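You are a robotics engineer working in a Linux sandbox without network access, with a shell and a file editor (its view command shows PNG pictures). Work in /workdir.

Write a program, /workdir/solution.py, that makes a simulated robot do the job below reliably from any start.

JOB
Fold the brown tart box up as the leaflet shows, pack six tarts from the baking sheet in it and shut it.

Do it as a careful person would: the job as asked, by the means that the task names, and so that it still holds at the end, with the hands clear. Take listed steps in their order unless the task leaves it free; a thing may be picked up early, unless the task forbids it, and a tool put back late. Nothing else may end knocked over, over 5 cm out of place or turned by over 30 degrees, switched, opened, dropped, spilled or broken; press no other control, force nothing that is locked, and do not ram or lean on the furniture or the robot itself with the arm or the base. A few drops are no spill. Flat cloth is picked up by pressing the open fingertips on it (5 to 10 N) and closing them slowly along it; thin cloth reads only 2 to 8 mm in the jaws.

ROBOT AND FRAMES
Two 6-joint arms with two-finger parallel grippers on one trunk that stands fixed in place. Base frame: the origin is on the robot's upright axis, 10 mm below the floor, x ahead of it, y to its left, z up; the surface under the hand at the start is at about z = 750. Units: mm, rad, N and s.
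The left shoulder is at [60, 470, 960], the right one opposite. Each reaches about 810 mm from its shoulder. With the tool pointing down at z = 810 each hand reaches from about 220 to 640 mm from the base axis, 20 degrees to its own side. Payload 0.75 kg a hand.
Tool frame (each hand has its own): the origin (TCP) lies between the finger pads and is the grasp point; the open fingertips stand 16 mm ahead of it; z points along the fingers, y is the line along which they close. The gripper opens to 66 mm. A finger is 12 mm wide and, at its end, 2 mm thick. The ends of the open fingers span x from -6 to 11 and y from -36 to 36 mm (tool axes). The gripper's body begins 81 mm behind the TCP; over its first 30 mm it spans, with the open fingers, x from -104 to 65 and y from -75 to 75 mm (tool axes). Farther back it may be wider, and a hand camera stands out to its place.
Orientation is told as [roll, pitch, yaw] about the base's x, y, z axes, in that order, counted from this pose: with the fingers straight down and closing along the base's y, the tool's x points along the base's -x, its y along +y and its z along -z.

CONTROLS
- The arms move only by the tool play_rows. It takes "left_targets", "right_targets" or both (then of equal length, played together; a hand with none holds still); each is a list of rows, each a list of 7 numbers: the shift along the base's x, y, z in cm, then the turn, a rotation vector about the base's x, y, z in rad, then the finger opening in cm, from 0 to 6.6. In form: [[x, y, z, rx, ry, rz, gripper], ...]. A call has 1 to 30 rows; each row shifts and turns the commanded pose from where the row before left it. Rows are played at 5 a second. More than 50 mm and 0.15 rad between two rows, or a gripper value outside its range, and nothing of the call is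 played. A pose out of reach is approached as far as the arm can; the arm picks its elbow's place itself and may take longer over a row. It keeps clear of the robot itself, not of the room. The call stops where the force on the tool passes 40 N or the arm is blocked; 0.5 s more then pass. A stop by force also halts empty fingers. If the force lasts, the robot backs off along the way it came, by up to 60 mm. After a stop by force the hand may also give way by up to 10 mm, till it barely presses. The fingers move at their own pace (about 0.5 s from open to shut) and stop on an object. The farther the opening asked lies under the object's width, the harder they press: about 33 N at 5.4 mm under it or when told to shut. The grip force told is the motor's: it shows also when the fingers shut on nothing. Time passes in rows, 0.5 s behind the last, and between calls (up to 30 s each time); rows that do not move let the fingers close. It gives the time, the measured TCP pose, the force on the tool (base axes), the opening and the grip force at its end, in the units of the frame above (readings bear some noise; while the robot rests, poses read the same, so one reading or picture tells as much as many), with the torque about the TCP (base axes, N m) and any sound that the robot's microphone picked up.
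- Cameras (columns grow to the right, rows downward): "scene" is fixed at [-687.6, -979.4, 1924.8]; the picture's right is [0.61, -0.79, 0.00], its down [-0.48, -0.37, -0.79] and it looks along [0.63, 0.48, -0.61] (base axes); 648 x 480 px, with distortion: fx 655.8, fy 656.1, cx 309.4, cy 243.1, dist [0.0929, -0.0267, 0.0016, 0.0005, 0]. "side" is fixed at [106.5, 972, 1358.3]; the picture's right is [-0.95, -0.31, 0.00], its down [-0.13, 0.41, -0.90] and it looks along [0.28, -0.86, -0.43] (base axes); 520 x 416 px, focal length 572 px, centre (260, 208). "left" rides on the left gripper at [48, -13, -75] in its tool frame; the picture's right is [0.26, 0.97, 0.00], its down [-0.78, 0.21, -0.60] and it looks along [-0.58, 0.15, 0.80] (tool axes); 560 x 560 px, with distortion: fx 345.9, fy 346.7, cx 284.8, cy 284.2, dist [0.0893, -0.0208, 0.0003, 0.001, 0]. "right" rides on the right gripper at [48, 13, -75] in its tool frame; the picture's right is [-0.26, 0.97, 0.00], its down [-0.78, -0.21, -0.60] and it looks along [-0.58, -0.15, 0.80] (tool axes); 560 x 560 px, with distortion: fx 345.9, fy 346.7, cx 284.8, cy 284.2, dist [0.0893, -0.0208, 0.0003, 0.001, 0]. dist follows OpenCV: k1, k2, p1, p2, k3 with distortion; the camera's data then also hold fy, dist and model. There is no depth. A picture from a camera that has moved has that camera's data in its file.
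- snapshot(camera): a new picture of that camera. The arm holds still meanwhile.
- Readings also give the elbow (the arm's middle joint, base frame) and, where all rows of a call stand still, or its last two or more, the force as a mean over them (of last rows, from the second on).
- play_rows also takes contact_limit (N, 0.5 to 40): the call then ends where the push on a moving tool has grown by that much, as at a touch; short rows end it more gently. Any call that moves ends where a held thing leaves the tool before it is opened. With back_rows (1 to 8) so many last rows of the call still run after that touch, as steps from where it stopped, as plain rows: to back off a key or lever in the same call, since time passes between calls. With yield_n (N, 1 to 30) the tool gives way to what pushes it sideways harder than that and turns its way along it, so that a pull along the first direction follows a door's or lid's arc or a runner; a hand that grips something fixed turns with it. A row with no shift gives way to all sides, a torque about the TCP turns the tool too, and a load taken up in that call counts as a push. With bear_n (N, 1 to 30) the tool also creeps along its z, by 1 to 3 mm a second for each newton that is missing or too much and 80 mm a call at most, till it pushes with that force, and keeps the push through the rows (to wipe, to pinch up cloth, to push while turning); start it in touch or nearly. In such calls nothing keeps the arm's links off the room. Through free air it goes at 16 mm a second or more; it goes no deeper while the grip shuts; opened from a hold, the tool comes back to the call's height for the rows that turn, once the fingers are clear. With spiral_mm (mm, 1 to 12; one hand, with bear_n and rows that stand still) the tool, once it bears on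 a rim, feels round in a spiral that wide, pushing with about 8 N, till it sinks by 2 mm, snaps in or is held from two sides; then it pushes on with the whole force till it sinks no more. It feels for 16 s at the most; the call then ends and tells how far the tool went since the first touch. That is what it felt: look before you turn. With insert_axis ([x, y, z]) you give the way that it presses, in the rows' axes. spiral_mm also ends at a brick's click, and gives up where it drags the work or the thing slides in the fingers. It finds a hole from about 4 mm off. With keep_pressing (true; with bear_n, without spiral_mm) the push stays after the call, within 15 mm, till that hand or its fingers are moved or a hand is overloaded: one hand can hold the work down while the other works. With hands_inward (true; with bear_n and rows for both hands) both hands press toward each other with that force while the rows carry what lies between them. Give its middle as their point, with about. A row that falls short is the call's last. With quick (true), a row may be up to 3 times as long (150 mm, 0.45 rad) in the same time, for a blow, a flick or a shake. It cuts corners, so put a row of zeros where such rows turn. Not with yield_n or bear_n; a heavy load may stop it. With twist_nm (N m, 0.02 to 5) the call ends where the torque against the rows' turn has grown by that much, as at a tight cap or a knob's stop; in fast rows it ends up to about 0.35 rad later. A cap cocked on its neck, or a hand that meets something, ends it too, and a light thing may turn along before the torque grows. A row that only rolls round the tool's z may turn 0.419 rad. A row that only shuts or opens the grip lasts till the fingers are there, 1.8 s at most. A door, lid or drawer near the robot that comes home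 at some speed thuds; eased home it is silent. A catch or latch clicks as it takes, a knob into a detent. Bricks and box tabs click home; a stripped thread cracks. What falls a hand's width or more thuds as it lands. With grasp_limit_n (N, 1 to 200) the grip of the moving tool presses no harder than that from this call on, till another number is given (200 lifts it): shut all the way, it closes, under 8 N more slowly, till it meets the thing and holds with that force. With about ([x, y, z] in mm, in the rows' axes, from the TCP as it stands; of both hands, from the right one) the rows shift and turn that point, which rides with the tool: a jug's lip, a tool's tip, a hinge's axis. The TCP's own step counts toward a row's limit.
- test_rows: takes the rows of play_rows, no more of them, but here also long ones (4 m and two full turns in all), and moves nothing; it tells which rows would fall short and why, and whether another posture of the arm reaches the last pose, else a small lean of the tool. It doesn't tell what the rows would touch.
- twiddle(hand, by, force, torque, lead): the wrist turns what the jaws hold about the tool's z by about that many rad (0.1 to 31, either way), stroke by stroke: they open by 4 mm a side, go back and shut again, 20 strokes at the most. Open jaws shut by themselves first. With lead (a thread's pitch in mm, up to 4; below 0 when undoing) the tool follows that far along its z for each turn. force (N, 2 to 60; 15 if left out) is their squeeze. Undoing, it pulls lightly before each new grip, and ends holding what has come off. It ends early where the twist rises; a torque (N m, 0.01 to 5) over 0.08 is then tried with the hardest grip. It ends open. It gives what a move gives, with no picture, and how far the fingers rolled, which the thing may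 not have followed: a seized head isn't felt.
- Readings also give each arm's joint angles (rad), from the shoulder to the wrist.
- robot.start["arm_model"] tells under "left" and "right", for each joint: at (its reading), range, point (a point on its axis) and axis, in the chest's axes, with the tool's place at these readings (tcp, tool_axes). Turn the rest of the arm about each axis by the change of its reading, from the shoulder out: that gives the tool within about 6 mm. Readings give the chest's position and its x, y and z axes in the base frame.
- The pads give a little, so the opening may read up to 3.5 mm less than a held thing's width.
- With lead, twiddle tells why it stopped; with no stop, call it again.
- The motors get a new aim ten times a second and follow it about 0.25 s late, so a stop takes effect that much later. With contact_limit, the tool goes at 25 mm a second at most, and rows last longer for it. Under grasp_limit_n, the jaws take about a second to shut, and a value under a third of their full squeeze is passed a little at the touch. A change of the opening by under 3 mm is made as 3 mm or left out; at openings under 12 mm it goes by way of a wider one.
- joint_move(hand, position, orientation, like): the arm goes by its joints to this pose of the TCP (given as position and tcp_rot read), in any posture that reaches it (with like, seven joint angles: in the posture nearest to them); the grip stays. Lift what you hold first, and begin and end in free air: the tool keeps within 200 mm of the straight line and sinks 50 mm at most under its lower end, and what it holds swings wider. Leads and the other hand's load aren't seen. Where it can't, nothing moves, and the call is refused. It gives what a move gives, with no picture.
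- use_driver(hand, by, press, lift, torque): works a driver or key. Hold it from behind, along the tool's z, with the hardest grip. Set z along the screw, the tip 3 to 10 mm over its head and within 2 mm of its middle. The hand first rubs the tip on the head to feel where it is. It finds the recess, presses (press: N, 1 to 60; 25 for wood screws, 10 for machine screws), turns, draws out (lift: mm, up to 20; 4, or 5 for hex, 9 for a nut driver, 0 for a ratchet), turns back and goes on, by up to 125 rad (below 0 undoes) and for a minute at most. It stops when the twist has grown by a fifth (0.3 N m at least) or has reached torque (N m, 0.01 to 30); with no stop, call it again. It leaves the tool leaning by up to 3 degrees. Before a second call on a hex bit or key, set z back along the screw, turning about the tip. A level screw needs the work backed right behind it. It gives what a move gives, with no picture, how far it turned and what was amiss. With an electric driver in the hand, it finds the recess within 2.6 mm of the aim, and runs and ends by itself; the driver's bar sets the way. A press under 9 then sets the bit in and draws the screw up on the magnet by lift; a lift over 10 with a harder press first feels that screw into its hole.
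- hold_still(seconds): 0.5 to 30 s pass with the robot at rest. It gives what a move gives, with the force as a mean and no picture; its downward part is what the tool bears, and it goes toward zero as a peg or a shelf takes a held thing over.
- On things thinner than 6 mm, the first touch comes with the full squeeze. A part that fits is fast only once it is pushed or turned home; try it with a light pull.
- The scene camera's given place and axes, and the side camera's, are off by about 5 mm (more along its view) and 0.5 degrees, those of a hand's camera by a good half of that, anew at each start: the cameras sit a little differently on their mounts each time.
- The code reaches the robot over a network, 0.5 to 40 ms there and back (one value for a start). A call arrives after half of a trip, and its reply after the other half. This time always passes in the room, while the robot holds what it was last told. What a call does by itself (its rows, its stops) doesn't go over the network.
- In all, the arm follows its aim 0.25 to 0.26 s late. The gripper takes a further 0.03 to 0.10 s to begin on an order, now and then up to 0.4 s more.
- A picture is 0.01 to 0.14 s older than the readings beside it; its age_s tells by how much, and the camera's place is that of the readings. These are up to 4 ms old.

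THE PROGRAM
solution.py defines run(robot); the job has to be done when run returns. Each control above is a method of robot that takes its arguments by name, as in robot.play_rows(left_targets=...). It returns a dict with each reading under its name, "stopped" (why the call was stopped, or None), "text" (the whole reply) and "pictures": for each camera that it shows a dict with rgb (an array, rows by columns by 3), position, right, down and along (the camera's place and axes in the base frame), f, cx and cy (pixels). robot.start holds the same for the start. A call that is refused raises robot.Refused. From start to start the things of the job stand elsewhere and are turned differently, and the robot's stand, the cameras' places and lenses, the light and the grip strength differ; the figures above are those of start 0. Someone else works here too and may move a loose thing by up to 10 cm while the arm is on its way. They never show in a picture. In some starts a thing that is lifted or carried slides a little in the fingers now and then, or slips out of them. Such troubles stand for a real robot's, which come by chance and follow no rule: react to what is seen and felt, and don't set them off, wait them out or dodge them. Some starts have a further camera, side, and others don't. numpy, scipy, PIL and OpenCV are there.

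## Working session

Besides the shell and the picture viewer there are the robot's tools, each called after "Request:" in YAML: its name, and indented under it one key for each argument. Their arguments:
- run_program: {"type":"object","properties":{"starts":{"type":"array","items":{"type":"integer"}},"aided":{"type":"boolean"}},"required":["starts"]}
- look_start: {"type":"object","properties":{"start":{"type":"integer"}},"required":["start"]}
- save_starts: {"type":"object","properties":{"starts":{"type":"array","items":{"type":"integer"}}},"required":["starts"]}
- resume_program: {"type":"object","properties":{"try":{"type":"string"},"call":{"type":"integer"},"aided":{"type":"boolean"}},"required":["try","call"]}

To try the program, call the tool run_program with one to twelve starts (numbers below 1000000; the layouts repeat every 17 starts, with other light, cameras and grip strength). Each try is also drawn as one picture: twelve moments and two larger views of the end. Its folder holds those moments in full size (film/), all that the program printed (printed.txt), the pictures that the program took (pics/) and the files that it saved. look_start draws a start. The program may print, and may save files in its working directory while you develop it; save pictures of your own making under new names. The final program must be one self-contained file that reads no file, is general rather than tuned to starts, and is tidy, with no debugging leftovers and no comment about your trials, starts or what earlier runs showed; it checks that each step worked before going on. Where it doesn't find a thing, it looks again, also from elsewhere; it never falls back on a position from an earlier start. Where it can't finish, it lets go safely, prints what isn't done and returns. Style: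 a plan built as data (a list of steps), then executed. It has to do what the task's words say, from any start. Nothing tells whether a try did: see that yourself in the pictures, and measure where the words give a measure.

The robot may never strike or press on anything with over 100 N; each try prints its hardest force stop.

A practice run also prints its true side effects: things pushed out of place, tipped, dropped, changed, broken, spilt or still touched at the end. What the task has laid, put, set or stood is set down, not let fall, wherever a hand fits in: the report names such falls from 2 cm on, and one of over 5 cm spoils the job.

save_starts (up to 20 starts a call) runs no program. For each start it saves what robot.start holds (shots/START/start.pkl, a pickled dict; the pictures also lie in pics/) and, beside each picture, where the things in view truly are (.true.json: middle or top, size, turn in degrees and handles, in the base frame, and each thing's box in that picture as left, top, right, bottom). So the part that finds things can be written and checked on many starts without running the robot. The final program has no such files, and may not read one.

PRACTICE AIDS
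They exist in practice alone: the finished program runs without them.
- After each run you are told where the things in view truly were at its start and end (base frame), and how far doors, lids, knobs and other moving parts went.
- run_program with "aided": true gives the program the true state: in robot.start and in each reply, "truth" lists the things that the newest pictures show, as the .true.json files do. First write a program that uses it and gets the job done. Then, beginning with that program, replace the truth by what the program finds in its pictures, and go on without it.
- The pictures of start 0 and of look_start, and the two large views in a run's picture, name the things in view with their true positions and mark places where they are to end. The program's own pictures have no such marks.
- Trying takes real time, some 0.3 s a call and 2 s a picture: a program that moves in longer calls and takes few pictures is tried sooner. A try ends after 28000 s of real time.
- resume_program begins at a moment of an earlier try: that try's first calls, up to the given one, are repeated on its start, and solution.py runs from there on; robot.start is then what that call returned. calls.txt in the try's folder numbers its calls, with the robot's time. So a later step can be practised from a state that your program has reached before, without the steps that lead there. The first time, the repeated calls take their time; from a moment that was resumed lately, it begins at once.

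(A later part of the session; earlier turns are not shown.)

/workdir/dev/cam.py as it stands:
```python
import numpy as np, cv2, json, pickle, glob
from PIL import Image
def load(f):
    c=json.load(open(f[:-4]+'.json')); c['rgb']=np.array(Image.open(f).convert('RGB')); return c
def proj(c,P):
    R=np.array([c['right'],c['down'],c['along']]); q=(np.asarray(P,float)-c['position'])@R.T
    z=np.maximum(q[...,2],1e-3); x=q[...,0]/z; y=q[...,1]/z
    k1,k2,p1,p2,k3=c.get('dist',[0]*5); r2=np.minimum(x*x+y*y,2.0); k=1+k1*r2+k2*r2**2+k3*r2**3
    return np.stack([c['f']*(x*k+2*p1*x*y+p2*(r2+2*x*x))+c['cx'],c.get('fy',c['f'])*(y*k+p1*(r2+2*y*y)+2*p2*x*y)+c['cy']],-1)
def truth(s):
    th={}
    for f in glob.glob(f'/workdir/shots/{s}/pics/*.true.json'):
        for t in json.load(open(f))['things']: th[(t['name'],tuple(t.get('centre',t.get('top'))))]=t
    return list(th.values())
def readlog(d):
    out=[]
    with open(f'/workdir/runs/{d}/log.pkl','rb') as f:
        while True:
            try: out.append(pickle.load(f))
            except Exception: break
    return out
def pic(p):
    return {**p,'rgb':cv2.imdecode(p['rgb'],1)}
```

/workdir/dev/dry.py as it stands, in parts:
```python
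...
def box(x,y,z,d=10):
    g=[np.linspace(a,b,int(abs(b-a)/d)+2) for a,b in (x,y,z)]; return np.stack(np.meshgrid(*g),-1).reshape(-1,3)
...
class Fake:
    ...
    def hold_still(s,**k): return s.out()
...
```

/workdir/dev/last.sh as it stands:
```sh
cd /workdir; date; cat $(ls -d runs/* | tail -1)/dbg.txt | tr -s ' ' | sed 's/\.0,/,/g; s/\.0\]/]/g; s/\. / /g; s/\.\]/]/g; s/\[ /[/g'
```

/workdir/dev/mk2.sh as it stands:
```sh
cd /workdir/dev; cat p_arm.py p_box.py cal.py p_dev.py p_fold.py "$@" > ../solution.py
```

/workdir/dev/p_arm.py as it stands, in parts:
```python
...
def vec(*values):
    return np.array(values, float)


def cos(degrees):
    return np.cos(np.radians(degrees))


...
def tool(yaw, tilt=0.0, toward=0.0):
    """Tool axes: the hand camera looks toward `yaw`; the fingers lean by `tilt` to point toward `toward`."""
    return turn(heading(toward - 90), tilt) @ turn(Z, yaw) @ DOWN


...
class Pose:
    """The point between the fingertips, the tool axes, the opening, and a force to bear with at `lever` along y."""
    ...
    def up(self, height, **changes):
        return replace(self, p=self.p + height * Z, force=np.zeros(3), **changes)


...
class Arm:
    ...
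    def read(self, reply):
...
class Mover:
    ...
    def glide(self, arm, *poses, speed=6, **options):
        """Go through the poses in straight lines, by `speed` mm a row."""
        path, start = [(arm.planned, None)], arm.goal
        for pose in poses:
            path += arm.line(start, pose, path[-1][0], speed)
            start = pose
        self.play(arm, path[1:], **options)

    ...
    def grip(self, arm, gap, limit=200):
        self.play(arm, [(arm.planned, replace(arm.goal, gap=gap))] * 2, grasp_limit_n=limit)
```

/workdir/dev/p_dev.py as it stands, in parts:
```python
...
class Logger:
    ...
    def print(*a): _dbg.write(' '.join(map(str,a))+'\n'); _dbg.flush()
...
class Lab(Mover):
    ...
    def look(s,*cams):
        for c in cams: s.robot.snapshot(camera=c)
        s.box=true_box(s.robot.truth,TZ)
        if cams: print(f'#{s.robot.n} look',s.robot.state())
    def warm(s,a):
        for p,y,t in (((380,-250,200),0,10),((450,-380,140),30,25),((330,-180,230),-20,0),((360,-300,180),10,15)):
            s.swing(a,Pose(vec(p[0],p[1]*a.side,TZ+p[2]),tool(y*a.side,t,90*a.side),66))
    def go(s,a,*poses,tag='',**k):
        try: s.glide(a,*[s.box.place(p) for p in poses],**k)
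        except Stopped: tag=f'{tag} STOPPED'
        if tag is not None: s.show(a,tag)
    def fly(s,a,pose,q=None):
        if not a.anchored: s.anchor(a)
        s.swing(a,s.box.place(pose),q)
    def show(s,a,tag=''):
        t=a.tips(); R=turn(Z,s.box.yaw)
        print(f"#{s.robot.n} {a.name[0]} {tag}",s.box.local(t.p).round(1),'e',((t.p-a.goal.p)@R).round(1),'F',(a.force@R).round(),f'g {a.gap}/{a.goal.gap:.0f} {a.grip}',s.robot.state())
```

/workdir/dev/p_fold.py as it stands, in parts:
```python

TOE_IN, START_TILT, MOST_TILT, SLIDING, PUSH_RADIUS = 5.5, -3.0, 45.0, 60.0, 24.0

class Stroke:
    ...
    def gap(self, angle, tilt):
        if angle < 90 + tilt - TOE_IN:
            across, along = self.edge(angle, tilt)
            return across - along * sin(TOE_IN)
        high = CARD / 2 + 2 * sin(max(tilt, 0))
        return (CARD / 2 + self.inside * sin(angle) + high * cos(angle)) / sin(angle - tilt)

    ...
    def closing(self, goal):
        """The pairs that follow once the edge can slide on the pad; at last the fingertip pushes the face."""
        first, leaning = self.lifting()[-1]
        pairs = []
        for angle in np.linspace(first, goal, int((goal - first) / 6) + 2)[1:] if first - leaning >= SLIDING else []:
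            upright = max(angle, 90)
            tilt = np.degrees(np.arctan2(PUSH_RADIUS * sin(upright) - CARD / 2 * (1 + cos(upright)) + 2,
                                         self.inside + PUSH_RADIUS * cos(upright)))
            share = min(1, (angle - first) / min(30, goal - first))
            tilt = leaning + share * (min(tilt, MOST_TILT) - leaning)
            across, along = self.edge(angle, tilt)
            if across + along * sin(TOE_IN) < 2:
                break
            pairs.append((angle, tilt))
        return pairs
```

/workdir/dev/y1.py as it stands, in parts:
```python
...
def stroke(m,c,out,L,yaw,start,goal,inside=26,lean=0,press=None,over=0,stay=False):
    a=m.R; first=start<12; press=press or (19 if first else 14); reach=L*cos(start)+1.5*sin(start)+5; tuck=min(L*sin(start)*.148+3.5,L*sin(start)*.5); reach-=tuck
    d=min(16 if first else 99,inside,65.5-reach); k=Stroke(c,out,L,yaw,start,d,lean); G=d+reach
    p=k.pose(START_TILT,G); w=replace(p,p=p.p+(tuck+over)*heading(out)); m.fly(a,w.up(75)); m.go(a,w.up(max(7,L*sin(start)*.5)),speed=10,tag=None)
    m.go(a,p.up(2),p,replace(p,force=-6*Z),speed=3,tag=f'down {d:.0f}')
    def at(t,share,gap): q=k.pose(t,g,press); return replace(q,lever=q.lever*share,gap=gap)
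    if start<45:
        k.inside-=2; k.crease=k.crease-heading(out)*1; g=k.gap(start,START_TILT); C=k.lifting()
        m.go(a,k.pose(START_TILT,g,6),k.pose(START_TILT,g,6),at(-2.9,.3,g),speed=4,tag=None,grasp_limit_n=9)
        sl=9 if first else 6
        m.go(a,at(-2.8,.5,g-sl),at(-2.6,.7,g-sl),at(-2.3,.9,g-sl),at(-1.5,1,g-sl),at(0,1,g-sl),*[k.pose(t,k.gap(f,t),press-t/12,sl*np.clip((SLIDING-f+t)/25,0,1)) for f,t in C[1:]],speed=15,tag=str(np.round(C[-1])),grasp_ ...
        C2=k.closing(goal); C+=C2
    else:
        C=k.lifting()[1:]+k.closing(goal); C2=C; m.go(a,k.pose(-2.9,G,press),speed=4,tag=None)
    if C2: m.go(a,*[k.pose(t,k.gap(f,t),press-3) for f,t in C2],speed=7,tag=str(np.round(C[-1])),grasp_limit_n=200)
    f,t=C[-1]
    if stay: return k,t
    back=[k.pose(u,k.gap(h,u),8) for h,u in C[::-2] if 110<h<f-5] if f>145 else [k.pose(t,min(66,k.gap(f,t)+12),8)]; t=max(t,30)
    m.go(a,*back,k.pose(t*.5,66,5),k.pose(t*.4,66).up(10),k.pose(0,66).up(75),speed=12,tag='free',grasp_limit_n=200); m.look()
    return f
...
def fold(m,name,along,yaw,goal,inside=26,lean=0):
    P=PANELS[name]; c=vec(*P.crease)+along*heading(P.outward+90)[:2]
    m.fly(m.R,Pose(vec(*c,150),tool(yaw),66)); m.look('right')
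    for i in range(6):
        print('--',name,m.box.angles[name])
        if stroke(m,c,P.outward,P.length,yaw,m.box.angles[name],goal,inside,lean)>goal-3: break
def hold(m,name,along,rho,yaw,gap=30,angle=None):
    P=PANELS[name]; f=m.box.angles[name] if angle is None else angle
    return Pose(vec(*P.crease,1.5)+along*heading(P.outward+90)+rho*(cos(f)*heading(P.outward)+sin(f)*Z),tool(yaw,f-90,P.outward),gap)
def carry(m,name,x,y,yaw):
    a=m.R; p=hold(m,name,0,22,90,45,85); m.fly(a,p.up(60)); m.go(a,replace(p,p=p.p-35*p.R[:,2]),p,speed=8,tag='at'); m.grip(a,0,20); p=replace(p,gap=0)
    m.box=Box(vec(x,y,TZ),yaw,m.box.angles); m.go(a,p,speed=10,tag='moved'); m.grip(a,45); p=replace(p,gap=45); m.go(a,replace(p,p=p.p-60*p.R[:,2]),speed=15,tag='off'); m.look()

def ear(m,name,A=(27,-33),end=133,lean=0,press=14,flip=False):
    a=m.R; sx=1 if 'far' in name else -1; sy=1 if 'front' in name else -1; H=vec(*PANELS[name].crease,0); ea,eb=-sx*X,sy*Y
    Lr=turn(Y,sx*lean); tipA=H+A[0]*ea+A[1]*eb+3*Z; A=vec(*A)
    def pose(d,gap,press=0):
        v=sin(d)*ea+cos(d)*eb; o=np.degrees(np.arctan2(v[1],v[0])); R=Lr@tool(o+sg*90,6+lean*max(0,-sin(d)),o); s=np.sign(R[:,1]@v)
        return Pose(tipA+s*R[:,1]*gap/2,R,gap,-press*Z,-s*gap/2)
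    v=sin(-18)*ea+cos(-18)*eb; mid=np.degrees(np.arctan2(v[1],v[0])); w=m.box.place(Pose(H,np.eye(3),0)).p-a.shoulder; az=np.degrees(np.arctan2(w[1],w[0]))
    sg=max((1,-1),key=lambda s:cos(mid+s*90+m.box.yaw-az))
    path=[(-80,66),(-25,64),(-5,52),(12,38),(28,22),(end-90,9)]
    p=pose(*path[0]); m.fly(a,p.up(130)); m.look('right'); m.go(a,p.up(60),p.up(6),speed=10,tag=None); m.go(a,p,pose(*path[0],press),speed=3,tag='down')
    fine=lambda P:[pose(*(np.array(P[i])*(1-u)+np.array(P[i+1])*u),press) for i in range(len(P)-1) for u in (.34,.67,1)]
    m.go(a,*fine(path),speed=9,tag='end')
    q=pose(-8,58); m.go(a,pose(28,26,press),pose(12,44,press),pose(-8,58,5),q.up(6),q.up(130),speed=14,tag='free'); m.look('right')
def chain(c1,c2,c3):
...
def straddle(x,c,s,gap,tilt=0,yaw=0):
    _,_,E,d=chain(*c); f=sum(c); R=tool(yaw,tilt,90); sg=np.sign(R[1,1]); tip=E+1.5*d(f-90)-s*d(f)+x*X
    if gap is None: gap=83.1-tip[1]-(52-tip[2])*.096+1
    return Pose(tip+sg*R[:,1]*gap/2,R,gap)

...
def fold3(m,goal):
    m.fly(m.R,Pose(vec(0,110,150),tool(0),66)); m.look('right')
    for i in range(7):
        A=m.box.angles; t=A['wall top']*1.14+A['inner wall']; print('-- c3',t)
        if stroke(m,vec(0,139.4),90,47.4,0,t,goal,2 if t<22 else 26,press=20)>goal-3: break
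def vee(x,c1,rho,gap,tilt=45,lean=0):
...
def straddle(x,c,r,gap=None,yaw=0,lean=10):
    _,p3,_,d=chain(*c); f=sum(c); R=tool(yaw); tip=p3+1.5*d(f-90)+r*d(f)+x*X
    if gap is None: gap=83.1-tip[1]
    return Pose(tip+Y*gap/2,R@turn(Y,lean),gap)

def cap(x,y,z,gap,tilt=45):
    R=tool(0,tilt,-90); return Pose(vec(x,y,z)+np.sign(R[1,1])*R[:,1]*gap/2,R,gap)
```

```bash
cd /workdir; sh dev/last.sh
```

```text
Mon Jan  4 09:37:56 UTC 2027
#12 look c3=75 c2=2 c1=30 FFE=61 NFE=59 FS=67 NS=67 FBE=64 NBE=64 FW=67 NW=71 box=(402, -279, 742, 8, 0)
#14 r at [108.5 -0.2 23.7] e [0.1 -0.2 0.2] F [2 1 3] g 44.9/45 0.0 
#16 r moved [107.8 0.4 23.2] e [-0.5 0.4 -0.2] F [-11 -8 2] g 2.1/0 19.2 c2=1 c1=19 FFE=64 FS=83 box=(383, -185, 742, 1, 0)
#18 r off [113.6 0.2 81 ] e [0.1 0.2 -2.1] F [0 -0 -6] g 44.7/45 0.1 c1=22 FFE=61 FS=78
#20 look 
#24 r down 12 [12.3 102.7 1.8] e [0.3 -0 0.8] F [-3 -4 11] g 65.5/66 0.0 
#26 r [76 43] [10 89.9 19.8] e [-2 -0.7 -2.4] F [3 7 19] g 47.5/48 0.0 c3=70 c1=79 FFE=86 NFE=87 FS=67 NS=66 box=(384, -187, 742, 1, 0)
#27 look 
#28 l over [-77.4 70 66.4] e [0.6 -0.3 2.6] F [-1 3 4] g 60.1/60 0.0 FFE=87
#29 l cap [-76.6 65.2 60.1] e [1.4 -2.5 8.9] F [-3 9 9] g 53.5/53 2.4 c1=84 FFE=94 NFE=94 box=(384, -188, 742, 2, 0)
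#30 l cap [-75.4 62.2 55.4] e [2.6 -5.6 14.2] F [-4 8 12] g 54.2/53 3.4 c1=88 FFE=101 NFE=102 FS=68 NS=67
#31 l cap [-74.8 59.5 51 ] e [3.2 -8.3 19.7] F [-4 9 14] g 54.6/53 4.8 c3=71 c1=93 FFE=109 NFE=110 FS=69 NS=68
#33 look 
#34 r off [11.8 38.8 163.4] e [0.1 -0.3 -1.2] F [-1 1 -6] g 65.9/66 0.1 c3=74 FFE=110 NFE=111 FS=70 NS=69
#37 look c3=75 NS=70
#38 r on [70.3 69.7 63.3] e [4.3 1.1 20.3] F [-0 -1 28] g 40.7/34 4.0 c3=76 c2=2 c1=97 FFE=118 NFE=119 FS=73 NS=73 box=(388, -184, 742, 3, 0)
#39 l away [-120.4 231.9 121.7] e [0.7 0.1 0.5] F [4 -7 -5] g 65.7/66 0.0 c3=79 c2=4 c1=96 FFE=120 NFE=122 FS=75 box=(390, -181, 742, 3, 0)
#40 r (90, 12, 120) [72.9 68.3 60.9] e [6.9 -0.6 22.7] F [-2 -4 26] g 29.0/28 3.4 c3=80 FS=76 box=(391, -180, 742, 3, 0)
#41 r (90, 20, 125) [76.8 71.2 60.3] e [10.8 0.1 27.6] F [-16 -14 27] g 24.1/24 3.3 c3=81 FFE=121 box=(395, -174, 742, 3, 0)
#42 r (90, 40, 120) [78.9 73.2 60.2] e [12.9 -0.7 33 ] F [-17 -17 31] g 22.1/19 5.6 c3=82 FS=77 box=(397, -171, 742, 3, 0)
#43 TEXT stopped in row 1 (right hand): the force on the tool passed its limit at 40 N (the readings are from after the stop); the commanded pose is now the me
#43 r (90, 65, 105) STOPPED [79.2 73.7 60.8] e [0 0 0] F [8 6 5] g 20.4/20 0.3 c2=3 c1=95 FFE=120 NFE=121 box=(398, -171, 742, 3, 0)
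#44 TEXT stopped in row 11 (right hand): the force on the tool passed its limit at 40 N (the readings are from after the stop); the commanded pose is now the m
#44 r (90, 90, 90) STOPPED [83 79 60.6] e [0 0 0] F [-6 -3 0] g 15.1/15 0.1 c3=84 c1=94 FFE=117 NFE=117 FS=78 box=(402, -166, 742, 4, 0)
#45 r pinch [83.6 77.7 61.4] e [0.6 -1.3 0.7] F [-4 -3 2] g 0.0/0 24.2 c3=87 c1=89 FFE=110 NFE=105 FS=77 box=(402, -163, 742, 4, 0)
#46 r press [84.1 73.7 58.3] e [1.1 -5.3 -2.3] F [-5 -4 17] g 0.0/0 24.3 c3=88 c1=94 FFE=116 NFE=111 FS=79 box=(403, -163, 742, 4, 0)
#48 look FS=80
#50 r open [66.1 51 60.5] e [1.1 -1.5 -0.1] F [2 1 2] g 40.1/40 0.8 c3=95 c2=4 c1=80 FFE=96 NFE=87 FS=79 box=(403, -161, 742, 4, 0)
#54 look c3=76 c2=2 c1=54 FFE=79 NFE=80 FS=78 NS=79 box=(402, -166, 742, 3, 0)
```

```bash
cd /workdir
python3 - <<'E'
s=open('dev/p_fold.py').read()
s=s.replace("SLIDING, PUSH_RADIUS = 5.5, -3.0, 45.0, 60.0, 24.0","SLIDING = 5.5, -3.0, 45.0, 60.0").replace("PUSH_RADIUS *","radius *").replace("        pairs = []\n","        pairs, radius = [], self.length - 19\n")
open('dev/p_fold.py','w').write(s)
s=open('dev/y1.py').read()
s=s.replace("press=press or (19 if first else 14)","press=press or 20").replace("k.gap(f,t),press-3) for f,t in C2]","k.gap(f,t),press) for f,t in C2]").replace("end=133,lean=0,press=14","end=133,lean=0,press=19")
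open('dev/y1.py','w').write(s)
E
cat > dev/x7.py <<'E'
def run(robot):
    m=Lab(robot); m.warm(m.R)
    m.fly(m.R,Pose(vec(0,0,150),tool(90),66)); m.look('right')
    carry(m,'far side',410,-215,0)
    fold(m,'near side',0,90,174,57)
    fold(m,'far side',0,90,174,57)
    m.fly(m.R,Pose(vec(0,0,150),tool(90),66)); m.look('right','scene')
E
sh dev/mk2.sh y1.py x7.py; python3 dev/dry.py 5 023_start5
```

```text
ok 99 calls 251 s
```

Request:
resume_program:
  try: "023_start5"
  call: 164
  aided: true

```text
start 5: the program ran to its end; ended at 470 s after 48 calls; force stops 2, the hardest at 47 N; side effects: none; picture: runs/035_start5/film.png
truly, at the start (base frame, mm): brown tart box middle [398.0, -130.0, 742.0], turned -178.0 degrees; tart middle [463.0, 313.0, 754.0], turned 78.0 degrees; brown tart box inside top [398.0, -132.0, 743.0], turned -178.0 degrees; tart middle [568.0, 272.0, 754.0], turned 41.0 degrees; tart middle [594.0, 202.0, 754.0], turned -33.0 degrees; tart middle [543.0, 341.0, 754.0], turned 115.0 degrees; tart middle [515.0, 173.0, 754.0], turned -70.0 degrees; tart middle [489.0, 243.0, 754.0], turned 4.0 degrees; brown tart box front wall middle [395.0, -23.0, 742.0], turned to -0.0 degrees (shut 90.0, open 0.0); brown tart box wall top middle [394.0, 6.0, 742.0], turned to -0.0 degrees (shut 90.0, open 0.0); brown tart box inner wall middle [393.0, 34.0, 742.0], turned to -0.0 degrees (shut 90.0, open 0.0); brown tart box right front ear middle [263.0, -27.0, 742.0], turned to -0.0 degrees (shut 90.0, open 0.0); brown tart box right side middle [266.0, -134.0, 742.0], turned to 0.0 degrees (shut 90.0, open 0.0); baking sheet middle [529.0, 257.0, 745.0], turned 20.0 degrees; brown tart box left front ear middle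 [527.0, -19.0, 742.0], turned to -0.0 degrees (shut 90.0, open 0.0); brown tart box left side middle [530.0, -126.0, 742.0], turned to 0.0 degrees (shut 90.0, open 0.0)
truly, at the end (base frame, mm): brown tart box middle [418.0, -215.0, 742.0], turned 179.0 degrees; tart middle [463.0, 313.0, 754.0], turned 78.0 degrees; brown tart box inside top [418.0, -217.0, 743.0], turned 179.0 degrees; tart middle [568.0, 272.0, 754.0], turned 41.0 degrees; tart middle [594.0, 202.0, 754.0], turned -33.0 degrees; tart middle [543.0, 341.0, 754.0], turned 115.0 degrees; tart middle [515.0, 173.0, 754.0], turned -70.0 degrees; tart middle [489.0, 243.0, 754.0], turned 4.0 degrees; brown tart box left side middle [526.0, -217.0, 767.0], turned to 86.9 degrees (shut 90.0, open 0.0); brown tart box right side middle [308.0, -213.0, 767.0], turned to 82.4 degrees (shut 90.0, open 0.0); brown tart box front wall middle [420.0, -108.0, 742.0], turned to 0.0 degrees (shut 90.0, open 0.0); brown tart box back wall middle [416.0, -322.0, 742.0], turned to 0.0 degrees (shut 90.0, open 0.0); brown tart box left front ear middle [534.0, -110.0, 767.0], turned to -11.5 degrees (shut 90.0, open 0.0); brown tart box left back ear middle [530.0, -323.0, 767.0], turned to -11.4 degrees (shut 90.0, open 0.0); brown tart box right front ear middle [305.0, -106.0, 766.0], turned to -11.0 degrees (shut 90.0, open 0.0); brown tart box right back ear middle [301.0, -319.0, 766.0], turned to -11.1 degrees (shut 90.0, open 0.0)
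truly, parts that move: brown tart box front wall turns from 90 (shut) to 0 (open) degrees: -0 at the start, -0 to 0.2 on the way, 0 at the end; brown tart box wall top turns from 90 (shut) to 0 (open) degrees: -0 at the start, -0 to -0 on the way, -0 at the end; brown tart box inner wall turns from 90 (shut) to 0 (open) degrees: -0 at the start, -0 to -0 on the way, -0 at the end; brown tart box right front ear turns from 90 (shut) to 0 (open) degrees: -0 at the start, -23.2 to -0 on the way, -11 at the end; brown tart box right side turns from 90 (shut) to 0 (open) degrees: 0 at the start, 0 to 144.2 on the way, 82.4 at the end; brown tart box left front ear turns from 90 (shut) to 0 (open) degrees: -0 at the start, -28.9 to -0 on the way, -11.5 at the end; brown tart box left side turns from 90 (shut) to 0 (open) degrees: 0 at the start, 0 to 149.1 on the way, 86.9 at the end; brown tart box left back ear turns from 90 (shut) to 0 (open) degrees: -0 at the start, -29.1 to -0 on the way, -11.4 at the end
```

```bash
cd /workdir; sh dev/last.sh
```

```text
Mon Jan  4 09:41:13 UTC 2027
#8 look FS=65 FW=68 NS=66 flap=67 NW=71 box=(362, -226, 742, -2, 0)
#10 r at [107.2 -0.5 22.4] e [-1.2 -0.5 -1.1] F [2 2 3] g 44.9/45 0.1 
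#12 r moved [106.6 -0.8 22.1] e [-1.7 -0.8 -1.3] F [-12 -6 1] g 2.1/0 20.3 FS=84 box=(408, -214, 742, 0, 0)
#14 r off [112.7 0.3 82.2] e [-0.9 0.3 -1 ] F [0 1 -6] g 44.7/45 0.0 FS=65
#16 look NS=65
-- near side 65.4
#19 r down 48 [-89.8 1.2 2 ] e [1.1 1.2 1.1] F [-5 -5 12] g 65.9/66 1.2 
#21 TEXT stopped in row 26 (right hand): the force on the tool passed its limit at 46 N (the readings are from after the stop); the commanded pose is now the m
#21 r [168 27] STOPPED [-70.7 -0.5 17.3] e [0 0 0] F [-8 -5 7] g 14.7/15 1.9 NS=144 NBE=-24 NFE=-23 box=(412, -214, 742, 0, 0)
#22 r free [-89.4 -1.2 72 ] e [1.8 -1.2 -5.7] F [6 5 -4] g 65.9/66 0.1 NS=79 NBE=-8 NFE=-8 box=(413, -214, 742, 0, 0)
-- near side 78.8
#26 r down 57 [-79 1.4 1.9] e [1.6 1.4 0.8] F [-6 -5 14] g 63.6/62 1.9 
#28 TEXT stopped in row 24 (right hand): the force on the tool passed its limit at 47 N (the readings are from after the stop); the commanded pose is now the m
#28 r [174 12] STOPPED [-64.3 -0.4 16.9] e [0 0 0] F [-8 -5 5] g 27.3/27 1.3 NS=129 NBE=-11 NFE=-11 box=(428, -215, 742, -1, 0)
#29 r free [-81.7 -1.4 72.7] e [0.7 -1.4 -5 ] F [8 6 -3] g 65.9/66 0.0 NS=83 box=(429, -215, 742, -1, 0)
#32 look 
-- far side 64.7
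#35 r down 48 [92.9 -0.1 1.6] e [1.4 -0.1 0.7] F [-1 -0 9] g 65.5/66 0.2 
#38 r [168 28] [70.4 -1.6 15.6] e [5.5 -1.6 8.8] F [-1 -7 24] g 16.2/14 7.7 FS=148 FFE=-25 FBE=-25 box=(427, -215, 742, -1, 0)
#39 r free [91.9 0.4 77.3] e [0.1 0.4 -0.4] F [-10 -6 1] g 65.9/66 0.0 FS=83 FFE=-9 FBE=-9 NS=82 box=(425, -215, 742, -1, 0)
-- far side 83.0
#42 r down 57 [79.7 0.5 1.5] e [1 0.5 0.4] F [6 3 12] g 58.6/59 0.0 
#44 r [174 12] [65.1 -1.3 17.2] e [6.9 -1.3 12.2] F [-5 -7 29] g 19.1/18 4.2 FS=149 FFE=-29 FBE=-29 box=(420, -216, 742, -1, 0)
#45 r free [82.5 0.3 77.6] e [0.1 0.3 -0.1] F [-11 -5 1] g 65.9/66 0.1 FS=87 FFE=-12 FBE=-11 box=(418, -215, 742, -1, 0)
#48 look 
```

```bash
cd /workdir; cat dev/e14.py | tail -22; for d in runs/01[4-8]*; do if cmp -s <(tail -5 $d/solution.py) <(tail -5 dev/e14.py); then echo $d; cat $d/dbg.txt | tr -s ' ' | cut -c1-170 | tail -40; fi; done
```

```text
        r.fly('right',A3(*p),tool(y,t,90),66,quiet=True)
    for p,y,t in (([0,300,200],0,10),([0,150,120],-30,20),([-50,250,220],-20,0),([-80,100,150],10,20)):
        r.fly('left',A3(*p),tool(y,t,-90),66,quiet=True)
    RL=tool(0,40,-80); hold(r,'left',(-20,70),RL,18)
    def arc(t,rad,tilt=0,y=-20):
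        c,s=np.cos(np.radians(t)),np.sin(np.radians(t)); return (A3(106.4+rad*c+4*s,y,1.5+rad*s-4*c),tool(-90,tilt,0),0)
    r.fly('right',arc(45,45)[0]+Z*70,*arc(45,45)[1:],quiet=True); r.path('right',[arc(45,45)])
    for top,wait in ((132,0),(132,0),(132,0),(132,1),(132,3)):
        r.path('right',[arc(t,40) for t in np.linspace(60,top,8)],v=5)
        for k in range(wait): r.note(r.robot.hold_still(seconds=30)); print(r.state())
        r.path('right',[arc(t,40) for t in np.linspace(top,40,8)],v=5)
    r.path('right',[(A3(140,-20,100),tool(-90),0)],v=12,quiet=True)
    def ear(t,rad=42):
        c,s=np.cos(np.radians(t)),np.sin(np.radians(t)); return (A3(110-rad*s+7*c,-78.2-rad*c-7*s,38),tool(-90-t/2+40),0)
    r.fly('right',ear(-25)[0]+Z*60,*ear(-25)[1:],quiet=True); r.path('right',[ear(-25)])
    for top in (45,90,130,155,175):
        r.path('right',[ear(t) for t in np.linspace(0,top,8)],v=5)
        r.path('right',[ear(t) for t in np.linspace(top,0,8)],v=8)
    r.path('right',[(A3(140,-120,120),tool(-90),66)],v=12,quiet=True)
    r.note(r.robot.hold_still(seconds=30))
    r.path('left',[(A3(-20,70,100),RL,0)],v=12,quiet=True)
    r.snap('right','scene')
runs/018_start5
#4 snap box [389.0, -122.0, 742.0] 176.0 t0 LS=67
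#15 l [-19.5 72. 4.9] e [0.5 2. 0.9] F [-6. 8. 22.] g 0.0 25.6 box [389.0, -122.0, 742.0] 176.0 t0 LS=67
#17 r [138.3 -21.1 27.3] e [-2.8 -1.1 -3.2] F [-2. -2. 3.] g 0.0 12.0 box [389.0, -122.0, 742.0] 176.0 t0 LS=67
#18 r [ 90.4 -25. 36.9] e [ 7.8 -5. 3. ] F [13. 9. -0.] g 0.0 12.0 box [389.0, -122.0, 742.0] 176.0 t0 LS=119
#19 r [145.3 -21.6 28.8] e [ 5.7 -1.6 4.6] F [-6. -6. 3.] g 0.0 11.9 box [389.0, -122.0, 742.0] 176.0 t0 LS=52
#20 r [ 89.6 -23.7 37.7] e [ 7. -3.7 3.8] F [13. 9. 0.] g 0.0 12.3 box [389.0, -122.0, 742.0] 176.0 t0 LS=119
#21 r [145.7 -21.7 29.6] e [ 6. -1.7 5.4] F [-9. -8. 4.] g 0.0 12.7 box [389.0, -122.0, 742.0] 176.0 t0 LS=50
#22 r [ 89.5 -23.4 37.9] e [ 6.9 -3.4 4. ] F [12. 8. 0.] g 0.0 11.8 box [389.0, -122.0, 742.0] 176.0 t0 LS=119
#23 r [145.6 -21.7 29.5] e [ 6. -1.7 5.4] F [-10. -8. 5.] g 0.0 11.7 box [389.0, -122.0, 742.0] 176.0 t0 LS=50
#24 r [ 88.9 -22.9 37.8] e [ 6.3 -2.9 3.9] F [13. 9. -0.] g 0.0 12.0 box [389.0, -122.0, 742.0] 176.0 t0 LS=120
box [389.0, -122.0, 742.0] 176.0 t0 LS=120
#26 r [144.3 -20.9 28.8] e [ 4.7 -0.9 4.7] F [-10. -7. 4.] g 0.0 12.2 box [389.0, -122.0, 742.0] 176.0 t0 LS=53
#27 r [ 89.4 -23.4 37.9] e [ 6.8 -3.4 4. ] F [13. 10. -0.] g 0.0 12.2 box [389.0, -122.0, 742.0] 176.0 t0 LS=119
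box [389.0, -122.0, 742.0] 176.0 t0 LS=120
box [389.0, -122.0, 742.0] 176.0 t0 LS=120
box [389.0, -122.0, 742.0] 176.0 t0 LS=120
#31 r [140.2 -19.7 26. ] e [0.6 0.3 1.8] F [-13. -10. 1.] g 0.0 12.3 box [389.0, -123.0, 742.0] 176.0 t0 LS=67
#34 r [ 138.1 -115.4 43.7] e [ 4. -2.1 5.7] F [-1. -3. 10.] g 0.0 12.3 box [389.0, -123.0, 742.0] 176.0 t0 LS=61
#35 r [ 95.9 -118.2 48.8] e [10.7 -5.4 10.8] F [10. 2. 4.] g 0.0 12.3 box [389.0, -123.0, 742.0] 176.0 t0 LS=97 LBE=14
#36 r [ 124.5 -117.3 48.5] e [ 7.5 2.9 10.5] F [-5. -2. 9.] g 0.0 12.1 box [389.0, -123.0, 742.0] 176.0 t0 LS=76
#37 r [ 91.5 -111.1 49.3] e [ 23.5 -25.9 11.3] F [ -6. -15. 15.] g 0.0 12.6 box [389.0, -122.0, 742.0] 176.0 t0 LS=97 LBE=15
#38 r [ 117.5 -121.1 39.3] e [ 0.5 -0.9 1.3] F [-9. -5. 2.] g 0.0 11.8 box [389.0, -122.0, 742.0] 176.0 t0 LS=67
#39 r [ 74.6 -57. 38.6] e [ 1.3 -0.4 0.6] F [-6. -5. 2.] g 0.0 12.5 box [389.0, -122.0, 742.0] 176.0 t0 LS=67
#40 r [ 117.5 -119.6 39.4] e [0.5 0.6 1.4] F [-9. -6. 1.] g 0.0 11.7 box [389.0, -122.0, 742.0] 176.0 t0 LS=67
#41 r [ 87.2 -43.6 40. ] e [ 1.3 -0.5 2. ] F [-9. -8. 1.] g 0.0 12.1 box [389.0, -122.0, 742.0] 176.0 t0 LS=67
#42 r [ 117.5 -120.5 39. ] e [ 0.5 -0.3 1. ] F [-10. -4. 2.] g 0.0 12.3 box [389.0, -122.0, 742.0] 176.0 t0 LS=67
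```

```bash
cd /workdir
python3 - <<'E'
s=open('dev/y1.py').read()
s=s.replace("    if stay: return k,t\n","    if stay: return k,t\n    m.robot.hold_still(seconds=3)\n")
s=s.replace("m.go(a,*fine(path),speed=9,tag='end')","m.go(a,*fine(path),speed=9,tag='end'); m.robot.hold_still(seconds=3)")
s=s.replace("A=(27,-33),end=133","A=(20,-39),end=152")
s=s.replace("path=[(-80,66),(-25,64),(-5,52),(12,38),(28,22),(end-90,9)]","path=[(-65,66),(-18,66),(0,58),(14,44),(30,30),(46,18),(end-90,6)]")
s=s.replace("q=pose(-8,58); m.go(a,pose(28,26,press),pose(12,44,press),pose(-8,58,5)","q=pose(0,58); m.go(a,pose(46,20,press),pose(30,33,press),pose(14,47,press),pose(0,58,5)")
s=s.replace("goal,2 if t<22 else 26,press=20)","goal if t>55 else min(goal,140),2 if t<20 else 26 if t<55 else 54,press=20)").replace("goal,2 if t<20","goal,2 if t<20")
open('dev/y1.py','w').write(s)
E
cat > dev/x8.py <<'E'
def run(robot):
    m=Lab(robot); m.warm(m.R)
    for n in ('far front ear','near front ear','far back ear','near back ear'): print('--',n); ear(m,n)
    m.fly(m.R,Pose(vec(0,0,150),tool(90),66)); m.look('right')
    carry(m,'far side',385,-235,0)
    fold3(m,174)
    m.fly(m.R,Pose(vec(0,60,150),tool(0),66)); m.look('right')
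    for i in range(2): stroke(m,vec(0,81.6),90,59.3,0,m.box.angles['front wall'],80,26,press=20,over=max(0,48*cos(m.box.angles['front wall']+m.box.angles['inner wall'])))
    m.fly(m.R,Pose(vec(0,0,150),tool(90),66)); m.look('right')
E
sh dev/mk2.sh y1.py x8.py; python3 dev/dry.py 5 035_start5; tail -1 runs/035_start5/calls.txt
```

```text
ok 119 calls 251 s
212 470.2 s snapshot
```

Request:
resume_program:
  try: "035_start5"
  call: 212
  aided: true

```text
start 5: the program ran to its end; ended at 730 s after 99 calls; force stops 2, the hardest at 47 N; side effects: none; picture: runs/036_start5/film.png
truly, at the start (base frame, mm): brown tart box middle [398.0, -130.0, 742.0], turned -178.0 degrees; tart middle [463.0, 313.0, 754.0], turned 78.0 degrees; brown tart box inside top [398.0, -132.0, 743.0], turned -178.0 degrees; tart middle [568.0, 272.0, 754.0], turned 41.0 degrees; tart middle [594.0, 202.0, 754.0], turned -33.0 degrees; tart middle [543.0, 341.0, 754.0], turned 115.0 degrees; tart middle [515.0, 173.0, 754.0], turned -70.0 degrees; tart middle [489.0, 243.0, 754.0], turned 4.0 degrees; brown tart box front wall middle [395.0, -23.0, 742.0], turned to -0.0 degrees (shut 90.0, open 0.0); brown tart box wall top middle [394.0, 6.0, 742.0], turned to -0.0 degrees (shut 90.0, open 0.0); brown tart box inner wall middle [393.0, 34.0, 742.0], turned to -0.0 degrees (shut 90.0, open 0.0); brown tart box right front ear middle [263.0, -27.0, 742.0], turned to -0.0 degrees (shut 90.0, open 0.0); brown tart box right side middle [266.0, -134.0, 742.0], turned to 0.0 degrees (shut 90.0, open 0.0); baking sheet middle [529.0, 257.0, 745.0], turned 20.0 degrees; brown tart box left front ear middle [527.0, -19.0, 742.0], turned to -0.0 degrees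 (shut 90.0, open 0.0); brown tart box left side middle [530.0, -126.0, 742.0], turned to 0.0 degrees (shut 90.0, open 0.0)
truly, at the end (base frame, mm): brown tart box middle [396.0, -260.0, 742.0], turned -174.0 degrees; tart middle [463.0, 313.0, 754.0], turned 78.0 degrees; brown tart box inside top [396.0, -261.0, 743.0], turned -174.0 degrees; tart middle [568.0, 272.0, 754.0], turned 41.0 degrees; tart middle [594.0, 202.0, 754.0], turned -33.0 degrees; tart middle [543.0, 341.0, 754.0], turned 115.0 degrees; tart middle [515.0, 173.0, 754.0], turned -70.0 degrees; tart middle [489.0, 243.0, 754.0], turned 4.0 degrees; brown tart box inner wall middle [386.0, -151.0, 795.0], turned to 87.2 degrees (shut 90.0, open 0.0); brown tart box left back ear middle [488.0, -334.0, 772.0], turned to 81.0 degrees (shut 90.0, open 0.0); brown tart box right back ear middle [319.0, -350.0, 773.0], turned to 80.9 degrees (shut 90.0, open 0.0); brown tart box right front ear middle [304.0, -188.0, 774.0], turned to 85.8 degrees (shut 90.0, open 0.0); brown tart box left side middle [508.0, -249.0, 767.0], turned to 78.2 degrees (shut 90.0, open 0.0); brown tart box left front ear middle [471.0, -168.0, 772.0], turned to 78.7 degrees (shut 90.0, open 0.0); brown tart box right side middle [284.0, -271.0, 766.0], turned to 75.2 degrees (shut 90.0, open 0.0); brown tart box front wall middle [386.0, -158.0, 757.0], turned to 37.2 degrees (shut 90.0, open 0.0)
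truly, parts that move: brown tart box front wall turns from 90 (shut) to 0 (open) degrees: -0 at the start, -0.1 to 70.6 on the way, 37.2 at the end; brown tart box wall top turns from 90 (shut) to 0 (open) degrees: -0 at the start, -0.2 to 24.9 on the way, 10.3 at the end; brown tart box inner wall turns from 90 (shut) to 0 (open) degrees: -0 at the start, -0 to 154.5 on the way, 87.2 at the end; brown tart box right front ear turns from 90 (shut) to 0 (open) degrees: -0 at the start, -23.2 to 149.3 on the way, 85.8 at the end; brown tart box right side turns from 90 (shut) to 0 (open) degrees: 0 at the start, 0 to 144.2 on the way, 75.2 at the end; brown tart box left front ear turns from 90 (shut) to 0 (open) degrees: -0 at the start, -28.9 to 137.1 on the way, 78.7 at the end; brown tart box left side turns from 90 (shut) to 0 (open) degrees: 0 at the start, 0 to 149.1 on the way, 78.2 at the end; brown tart box left back ear turns from 90 (shut) to 0 (open) degrees: -0 at the start, -29.1 to 141.9 on the way, 81 at the end
```

```bash
cd /workdir; sh dev/last.sh
```

```text
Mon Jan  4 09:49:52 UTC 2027
-- far front ear
#8 look FS=87 NS=82 FFE=-12 FBE=-11 NFE=-11 NBE=-11 NW=71 FW=68 flap=67 box=(418, -215, 742, -1, 0)
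#10 r down [116.6 53.4 7 ] e [0.4 0.4 0.5] F [-3 -2 24] g 65.9/66 0.0 
#12 r end [80.6 45 3.3] e [-3.1 4.4 0 ] F [-10 -3 19] g 5.7/6 13.0 FS=75 FFE=137 box=(422, -226, 742, 4, 0)
#14 r free [86.8 68 134.1] e [0.4 -0 -1.9] F [3 2 -5] g 57.8/58 0.0 FFE=79 box=(425, -229, 742, 4, 0)
#15 look 
-- near front ear
#17 look 
#19 r down [-116 53.6 6.5] e [0.2 0.6 0.1] F [4 2 22] g 65.3/66 0.0 
#21 r end [-79.1 38.8 3.5] e [4.7 -1.8 0.2] F [9 4 13] g 6.7/6 10.7 NS=72 FFE=78 NFE=149 box=(418, -253, 742, -12, 0)
#23 r free [-85.6 69.2 136.2] e [0.8 1.2 0.2] F [0 1 -6] g 57.5/58 0.1 NS=71 NFE=86 box=(413, -257, 742, -11, 0)
#24 look 
-- far back ear
#26 look 
#28 r down [117 -53.3 6.2] e [0.9 -0.3 -0.2] F [-2 0 21] g 65.3/66 0.1 
#30 r end [83.2 -44.1 3.1] e [-0.5 -3.5 -0.2] F [-12 -8 23] g 6.1/6 0.3 FS=72 FBE=142 box=(415, -256, 742, -12, 0)
#32 r free [87.5 -68.5 133.8] e [1.1 -0.5 -2.2] F [0 1 -5] g 58.4/58 0.0 FBE=81
#33 look 
-- near back ear
#35 look 
#37 r down [-115.3 -52.5 6.1] e [0.8 0.6 -0.4] F [1 0 25] g 65.5/66 0.0 
#39 r end [-80.5 -44.7 3.4] e [3.2 -4.1 0.1] F [4 -1 16] g 5.0/6 0.1 NS=75 NFE=85 NBE=142 box=(414, -256, 742, -11, 0)
#41 r free [-84.6 -67.6 136.5] e [1.8 0.4 0.4] F [-1 -0 -5] g 58.0/58 0.0 NBE=81 box=(411, -251, 742, -11, 0)
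#42 look 
#44 look 
#46 r at [109 -0.7 23.5] e [0.7 -0.7 0.1] F [2 2 4] g 44.9/45 0.0 
#48 r moved [109.9 -1.7 22.7] e [1.6 -1.7 -0.7] F [12 5 -3] g 2.1/0 20.5 FS=85 box=(387, -235, 742, -1, 0)
#50 r off [113.8 -1.4 81.3] e [0.2 -1.4 -1.9] F [-0 1 -6] g 44.5/45 0.1 
#52 look 
-- c3 0.214
#55 r down 2 [-1.3 163.1 1.9] e [-1.3 -1.4 0.7] F [-4 -4 13] g 53.5/54 0.1 
#57 r [48 44] [-1.4 154.3 21.1] e [-1.4 -0.3 1.2] F [-0 5 22] g 48.5/36 6.0 c2=10 c3=37 box=(388, -236, 742, 0, 0)
#59 r free [0 172.4 78.1] e [0 1 0.4] F [-8 -10 0] g 64.0/66 0.2 c2=0 c3=17 box=(389, -236, 742, 0, 0)
-- c3 16.886
#62 r down 2 [1 160.6 2 ] e [1 -0.4 0.5] F [4 5 13] g 47.2/47 1.3 box=(389, -237, 742, 0, 0)
#64 r [65 44] [0.7 151 19.5] e [0.7 -2.3 0.9] F [2 6 22] g 44.1/36 5.6 c2=7 c3=57 box=(391, -239, 742, 1, 0)
#66 r free [-0.5 173.2 77.4] e [-0.5 1.8 -0.3] F [-7 -9 1] g 65.5/66 0.0 c2=0 c3=30
-- c3 29.486
#69 r down 25 [1 146.1 2.1] e [1 -0.6 1.1] F [-4 -3 12] g 65.5/66 0.1 c3=29 box=(391, -240, 742, 1, 0)
#71 r [101 40] [-0.9 128.1 15.1] e [-0.9 -1.4 -0.9] F [1 8 19] g 36.1/38 0.0 c2=11 c3=90 box=(393, -244, 742, 2, 0)
#72 r [140 45] [-0.9 118.8 8.6] e [-0.9 -1.3 -0.6] F [3 10 24] g 13.7/14 0.0 c2=7 c3=130
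#74 r free [0 148.8 78.3] e [0 0.9 0.6] F [-7 -9 1] g 65.9/66 0.0 c2=1 c3=74 box=(393, -245, 742, 2, 0)
-- c3 74.982
#77 r down 54 [0.9 115.3 1.8] e [0.9 -1.3 0.7] F [-5 -3 11] g 61.7/62 0.0 
#79 r [174 11] [0.6 90.9 4.8] e [0.6 -3.4 0 ] F [-7 0 20] g 18.1/18 0.1 FFE=79 c2=25 c3=154 box=(393, -247, 742, 3, 0)
#81 r free [1.8 119.4 79.4] e [1.8 1 1.7] F [-1 0 -4] g 65.9/66 0.1 FS=78 c2=11 c3=90 box=(393, -250, 742, 2, 0)
#83 look 
#86 r down 1 [-0.2 111.4 2.3] e [-0.2 -1.7 1.3] F [-5 -6 15] g 65.1/66 0.0 
#88 r [48 45] [-1.7 100.1 23.4] e [-1.7 -1.3 -0.8] F [3 7 22] g 54.8/48 8.9 c1=44 c2=15 c3=94 box=(395, -253, 742, 4, 0)
#90 r free [0.2 114.4 77.9] e [0.2 -0 0.2] F [-7 -7 1] g 65.7/66 0.1 c1=20 c2=10 c3=91
#93 r down 11 [0.7 102.9 1.8] e [0.7 -0.6 0.8] F [-1 -1 11] g 65.3/66 0.0 
#95 r [74 44] [-2.2 89.5 20.9] e [-2.2 -1.9 -1.8] F [5 9 18] g 50.2/48 5.8 c1=71 FFE=84 NFE=91 c3=87 box=(396, -258, 742, 6, 0)
#97 r free [0.8 104 78.5] e [0.8 -0.7 0.8] F [-6 -6 0] g 65.9/66 0.0 c1=37 FFE=79 NFE=86 box=(396, -260, 742, 6, 0)
#99 look 
```

```bash
cd /workdir
python3 - <<'E'
s=open('dev/y1.py').read()
s=s.replace("p=hold(m,name,0,22,90,45,85)","p=hold(m,name,0,22,90,45,91)")
open('dev/y1.py','w').write(s)
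E
cat > dev/x11.py <<'E'
def run(robot):
    m=Lab(robot); m.warm(m.R); m.warm(m.L); a,b=m.L,m.R
    m.fly(m.R,Pose(vec(0,0,150),tool(90),66)); m.look('right')
    carry(m,'near side',390,-220,0)
    m.fly(m.R,Pose(vec(0,0,150),tool(90),66)); m.look('right')
    carry(m,'far side',385,-185,0)
    m.fly(m.R,Pose(vec(0,60,150),tool(0),66)); m.look('right'); x=-78
    m.fly(a,cap(x-20,200,190,60))
    k,t=stroke(m,vec(12,81.6),90,59.3,0,m.box.angles['front wall'],88,18,press=20,stay=True); m.look('left')
    m.go(a,cap(x,56,115,60),cap(x,56,75,60),speed=12,tag='over')
    for z in (60,52): m.go(a,cap(x,56,z,48),speed=4,tag='cap')
    m.look('left','right')
    g=b.goal; s=np.sign(g.R[1,1]); g=replace(g,p=g.p+s*g.R[:,1]*(66-g.gap)/2,gap=66,lever=-s*33); m.glide(b,g,g.up(3),replace(g.up(3),p=g.p+3*Z-70*g.R[:,2]),replace(g.up(3),p=g.p+70*Z-90*g.R[:,2]),speed=10); m.show(b,'off'); x=66; m.look()
    q=straddle(x,(88,10,100),30,50); m.fly(b,q.up(70)); m.look('right','left')
    m.go(b,q.up(5),straddle(x,(88,12,108),30,34),speed=6,tag='on')
    g=a.goal; m.glide(a,replace(g,p=g.p+vec(0,0,15),gap=66),replace(g,p=g.p+vec(-25,60,40),gap=66),replace(g,p=g.p+vec(-50,160,90),gap=66),speed=12); m.show(a,'away')
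    for C in ((88,14,118),(89,20,125),(90,40,120),(90,65,105),(90,90,90)):
        m.go(b,straddle(x,C,30),speed=4,tag=str(C))
        if b.force[2]>22: break
    else:
        m.grip(b,0); m.show(b,'pinch'); m.glide(b,replace(b.goal,force=-15*Z)); m.show(b,'press')
    m.look('left','right'); m.glide(b,b.goal.up(0)); m.grip(b,40); m.show(b,'open'); m.glide(b,b.goal.up(100),speed=15)
    m.look('left','right','scene')
E
sh dev/mk2.sh y1.py x11.py; python3 dev/dry.py 5 036_start5; tail -1 runs/036_start5/calls.txt
```

```text
ok 61 calls 94 s
311 729.8 s snapshot
```

Request:
resume_program:
  try: "036_start5"
  call: 311
  aided: true

```text
start 5: the program ran to its end; ended at 834 s after 61 calls; force stops 0; side effects: none; picture: runs/037_start5/film.png
truly, at the start (base frame, mm): brown tart box middle [398.0, -130.0, 742.0], turned -178.0 degrees; tart middle [463.0, 313.0, 754.0], turned 78.0 degrees; brown tart box inside top [398.0, -132.0, 743.0], turned -178.0 degrees; tart middle [568.0, 272.0, 754.0], turned 41.0 degrees; tart middle [594.0, 202.0, 754.0], turned -33.0 degrees; tart middle [543.0, 341.0, 754.0], turned 115.0 degrees; tart middle [515.0, 173.0, 754.0], turned -70.0 degrees; tart middle [489.0, 243.0, 754.0], turned 4.0 degrees; brown tart box front wall middle [395.0, -23.0, 742.0], turned to -0.0 degrees (shut 90.0, open 0.0); brown tart box wall top middle [394.0, 6.0, 742.0], turned to -0.0 degrees (shut 90.0, open 0.0); brown tart box inner wall middle [393.0, 34.0, 742.0], turned to -0.0 degrees (shut 90.0, open 0.0); brown tart box right front ear middle [263.0, -27.0, 742.0], turned to -0.0 degrees (shut 90.0, open 0.0); brown tart box right side middle [266.0, -134.0, 742.0], turned to 0.0 degrees (shut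 90.0, open 0.0); baking sheet middle [529.0, 257.0, 745.0], turned 20.0 degrees; brown tart box left front ear middle [527.0, -19.0, 742.0], turned to -0.0 degrees (shut 90.0, open 0.0); brown tart box left side middle [530.0, -126.0, 742.0], turned to 0.0 degrees (shut 90.0, open 0.0)
truly, at the end (base frame, mm): brown tart box middle [393.0, -203.0, 742.0], turned -177.0 degrees; tart middle [463.0, 313.0, 754.0], turned 78.0 degrees; brown tart box inside top [393.0, -205.0, 743.0], turned -177.0 degrees; tart middle [568.0, 272.0, 754.0], turned 41.0 degrees; tart middle [594.0, 202.0, 754.0], turned -33.0 degrees; tart middle [543.0, 341.0, 754.0], turned 115.0 degrees; tart middle [515.0, 173.0, 754.0], turned -70.0 degrees; tart middle [489.0, 243.0, 754.0], turned 4.0 degrees; brown tart box inner wall middle [388.0, -110.0, 797.0], turned to 91.2 degrees (shut 90.0, open 0.0); brown tart box left front ear middle [467.0, -119.0, 769.0], turned to 84.9 degrees (shut 90.0, open 0.0); brown tart box wall top middle [387.0, -88.0, 784.0], turned to 16.5 degrees (shut 90.0, open 0.0); brown tart box front wall middle [388.0, -105.0, 761.0], turned to 50.5 degrees (shut 90.0, open 0.0); brown tart box left side middle [500.0, -198.0, 767.0], turned to 87.1 degrees (shut 90.0, open 0.0); brown tart box right front ear middle [309.0, -126.0, 770.0], turned to 85.8 degrees (shut 90.0, open 0.0); brown tart box left back ear middle [476.0, -282.0, 768.0], turned to 80.7 degrees (shut 90.0, open 0.0); brown tart box right side middle [283.0, -208.0, 767.0], turned to 83.3 degrees (shut 90.0, open 0.0)
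truly, parts that move: brown tart box front wall turns from 90 (shut) to 0 (open) degrees: -0 at the start, -0.1 to 90.6 on the way, 50.5 at the end; brown tart box wall top turns from 90 (shut) to 0 (open) degrees: -0 at the start, -0.2 to 39.7 on the way, 16.5 at the end; brown tart box inner wall turns from 90 (shut) to 0 (open) degrees: -0 at the start, -0 to 154.5 on the way, 91.2 at the end; brown tart box right front ear turns from 90 (shut) to 0 (open) degrees: -0 at the start, -11 to 149.3 on the way, 85.8 at the end; brown tart box right side turns from 90 (shut) to 0 (open) degrees: 0 at the start, 0 to 90.6 on the way, 83.3 at the end; brown tart box left front ear turns from 90 (shut) to 0 (open) degrees: -0 at the start, -11.5 to 137.1 on the way, 84.9 at the end; brown tart box left side turns from 90 (shut) to 0 (open) degrees: 0 at the start, 0 to 90.3 on the way, 87.1 at the end; brown tart box back wall turns from 90 (shut) to 0 (open) degrees: 0 at the start, -0.1 to 0.1 on the way, -0 at the end
```

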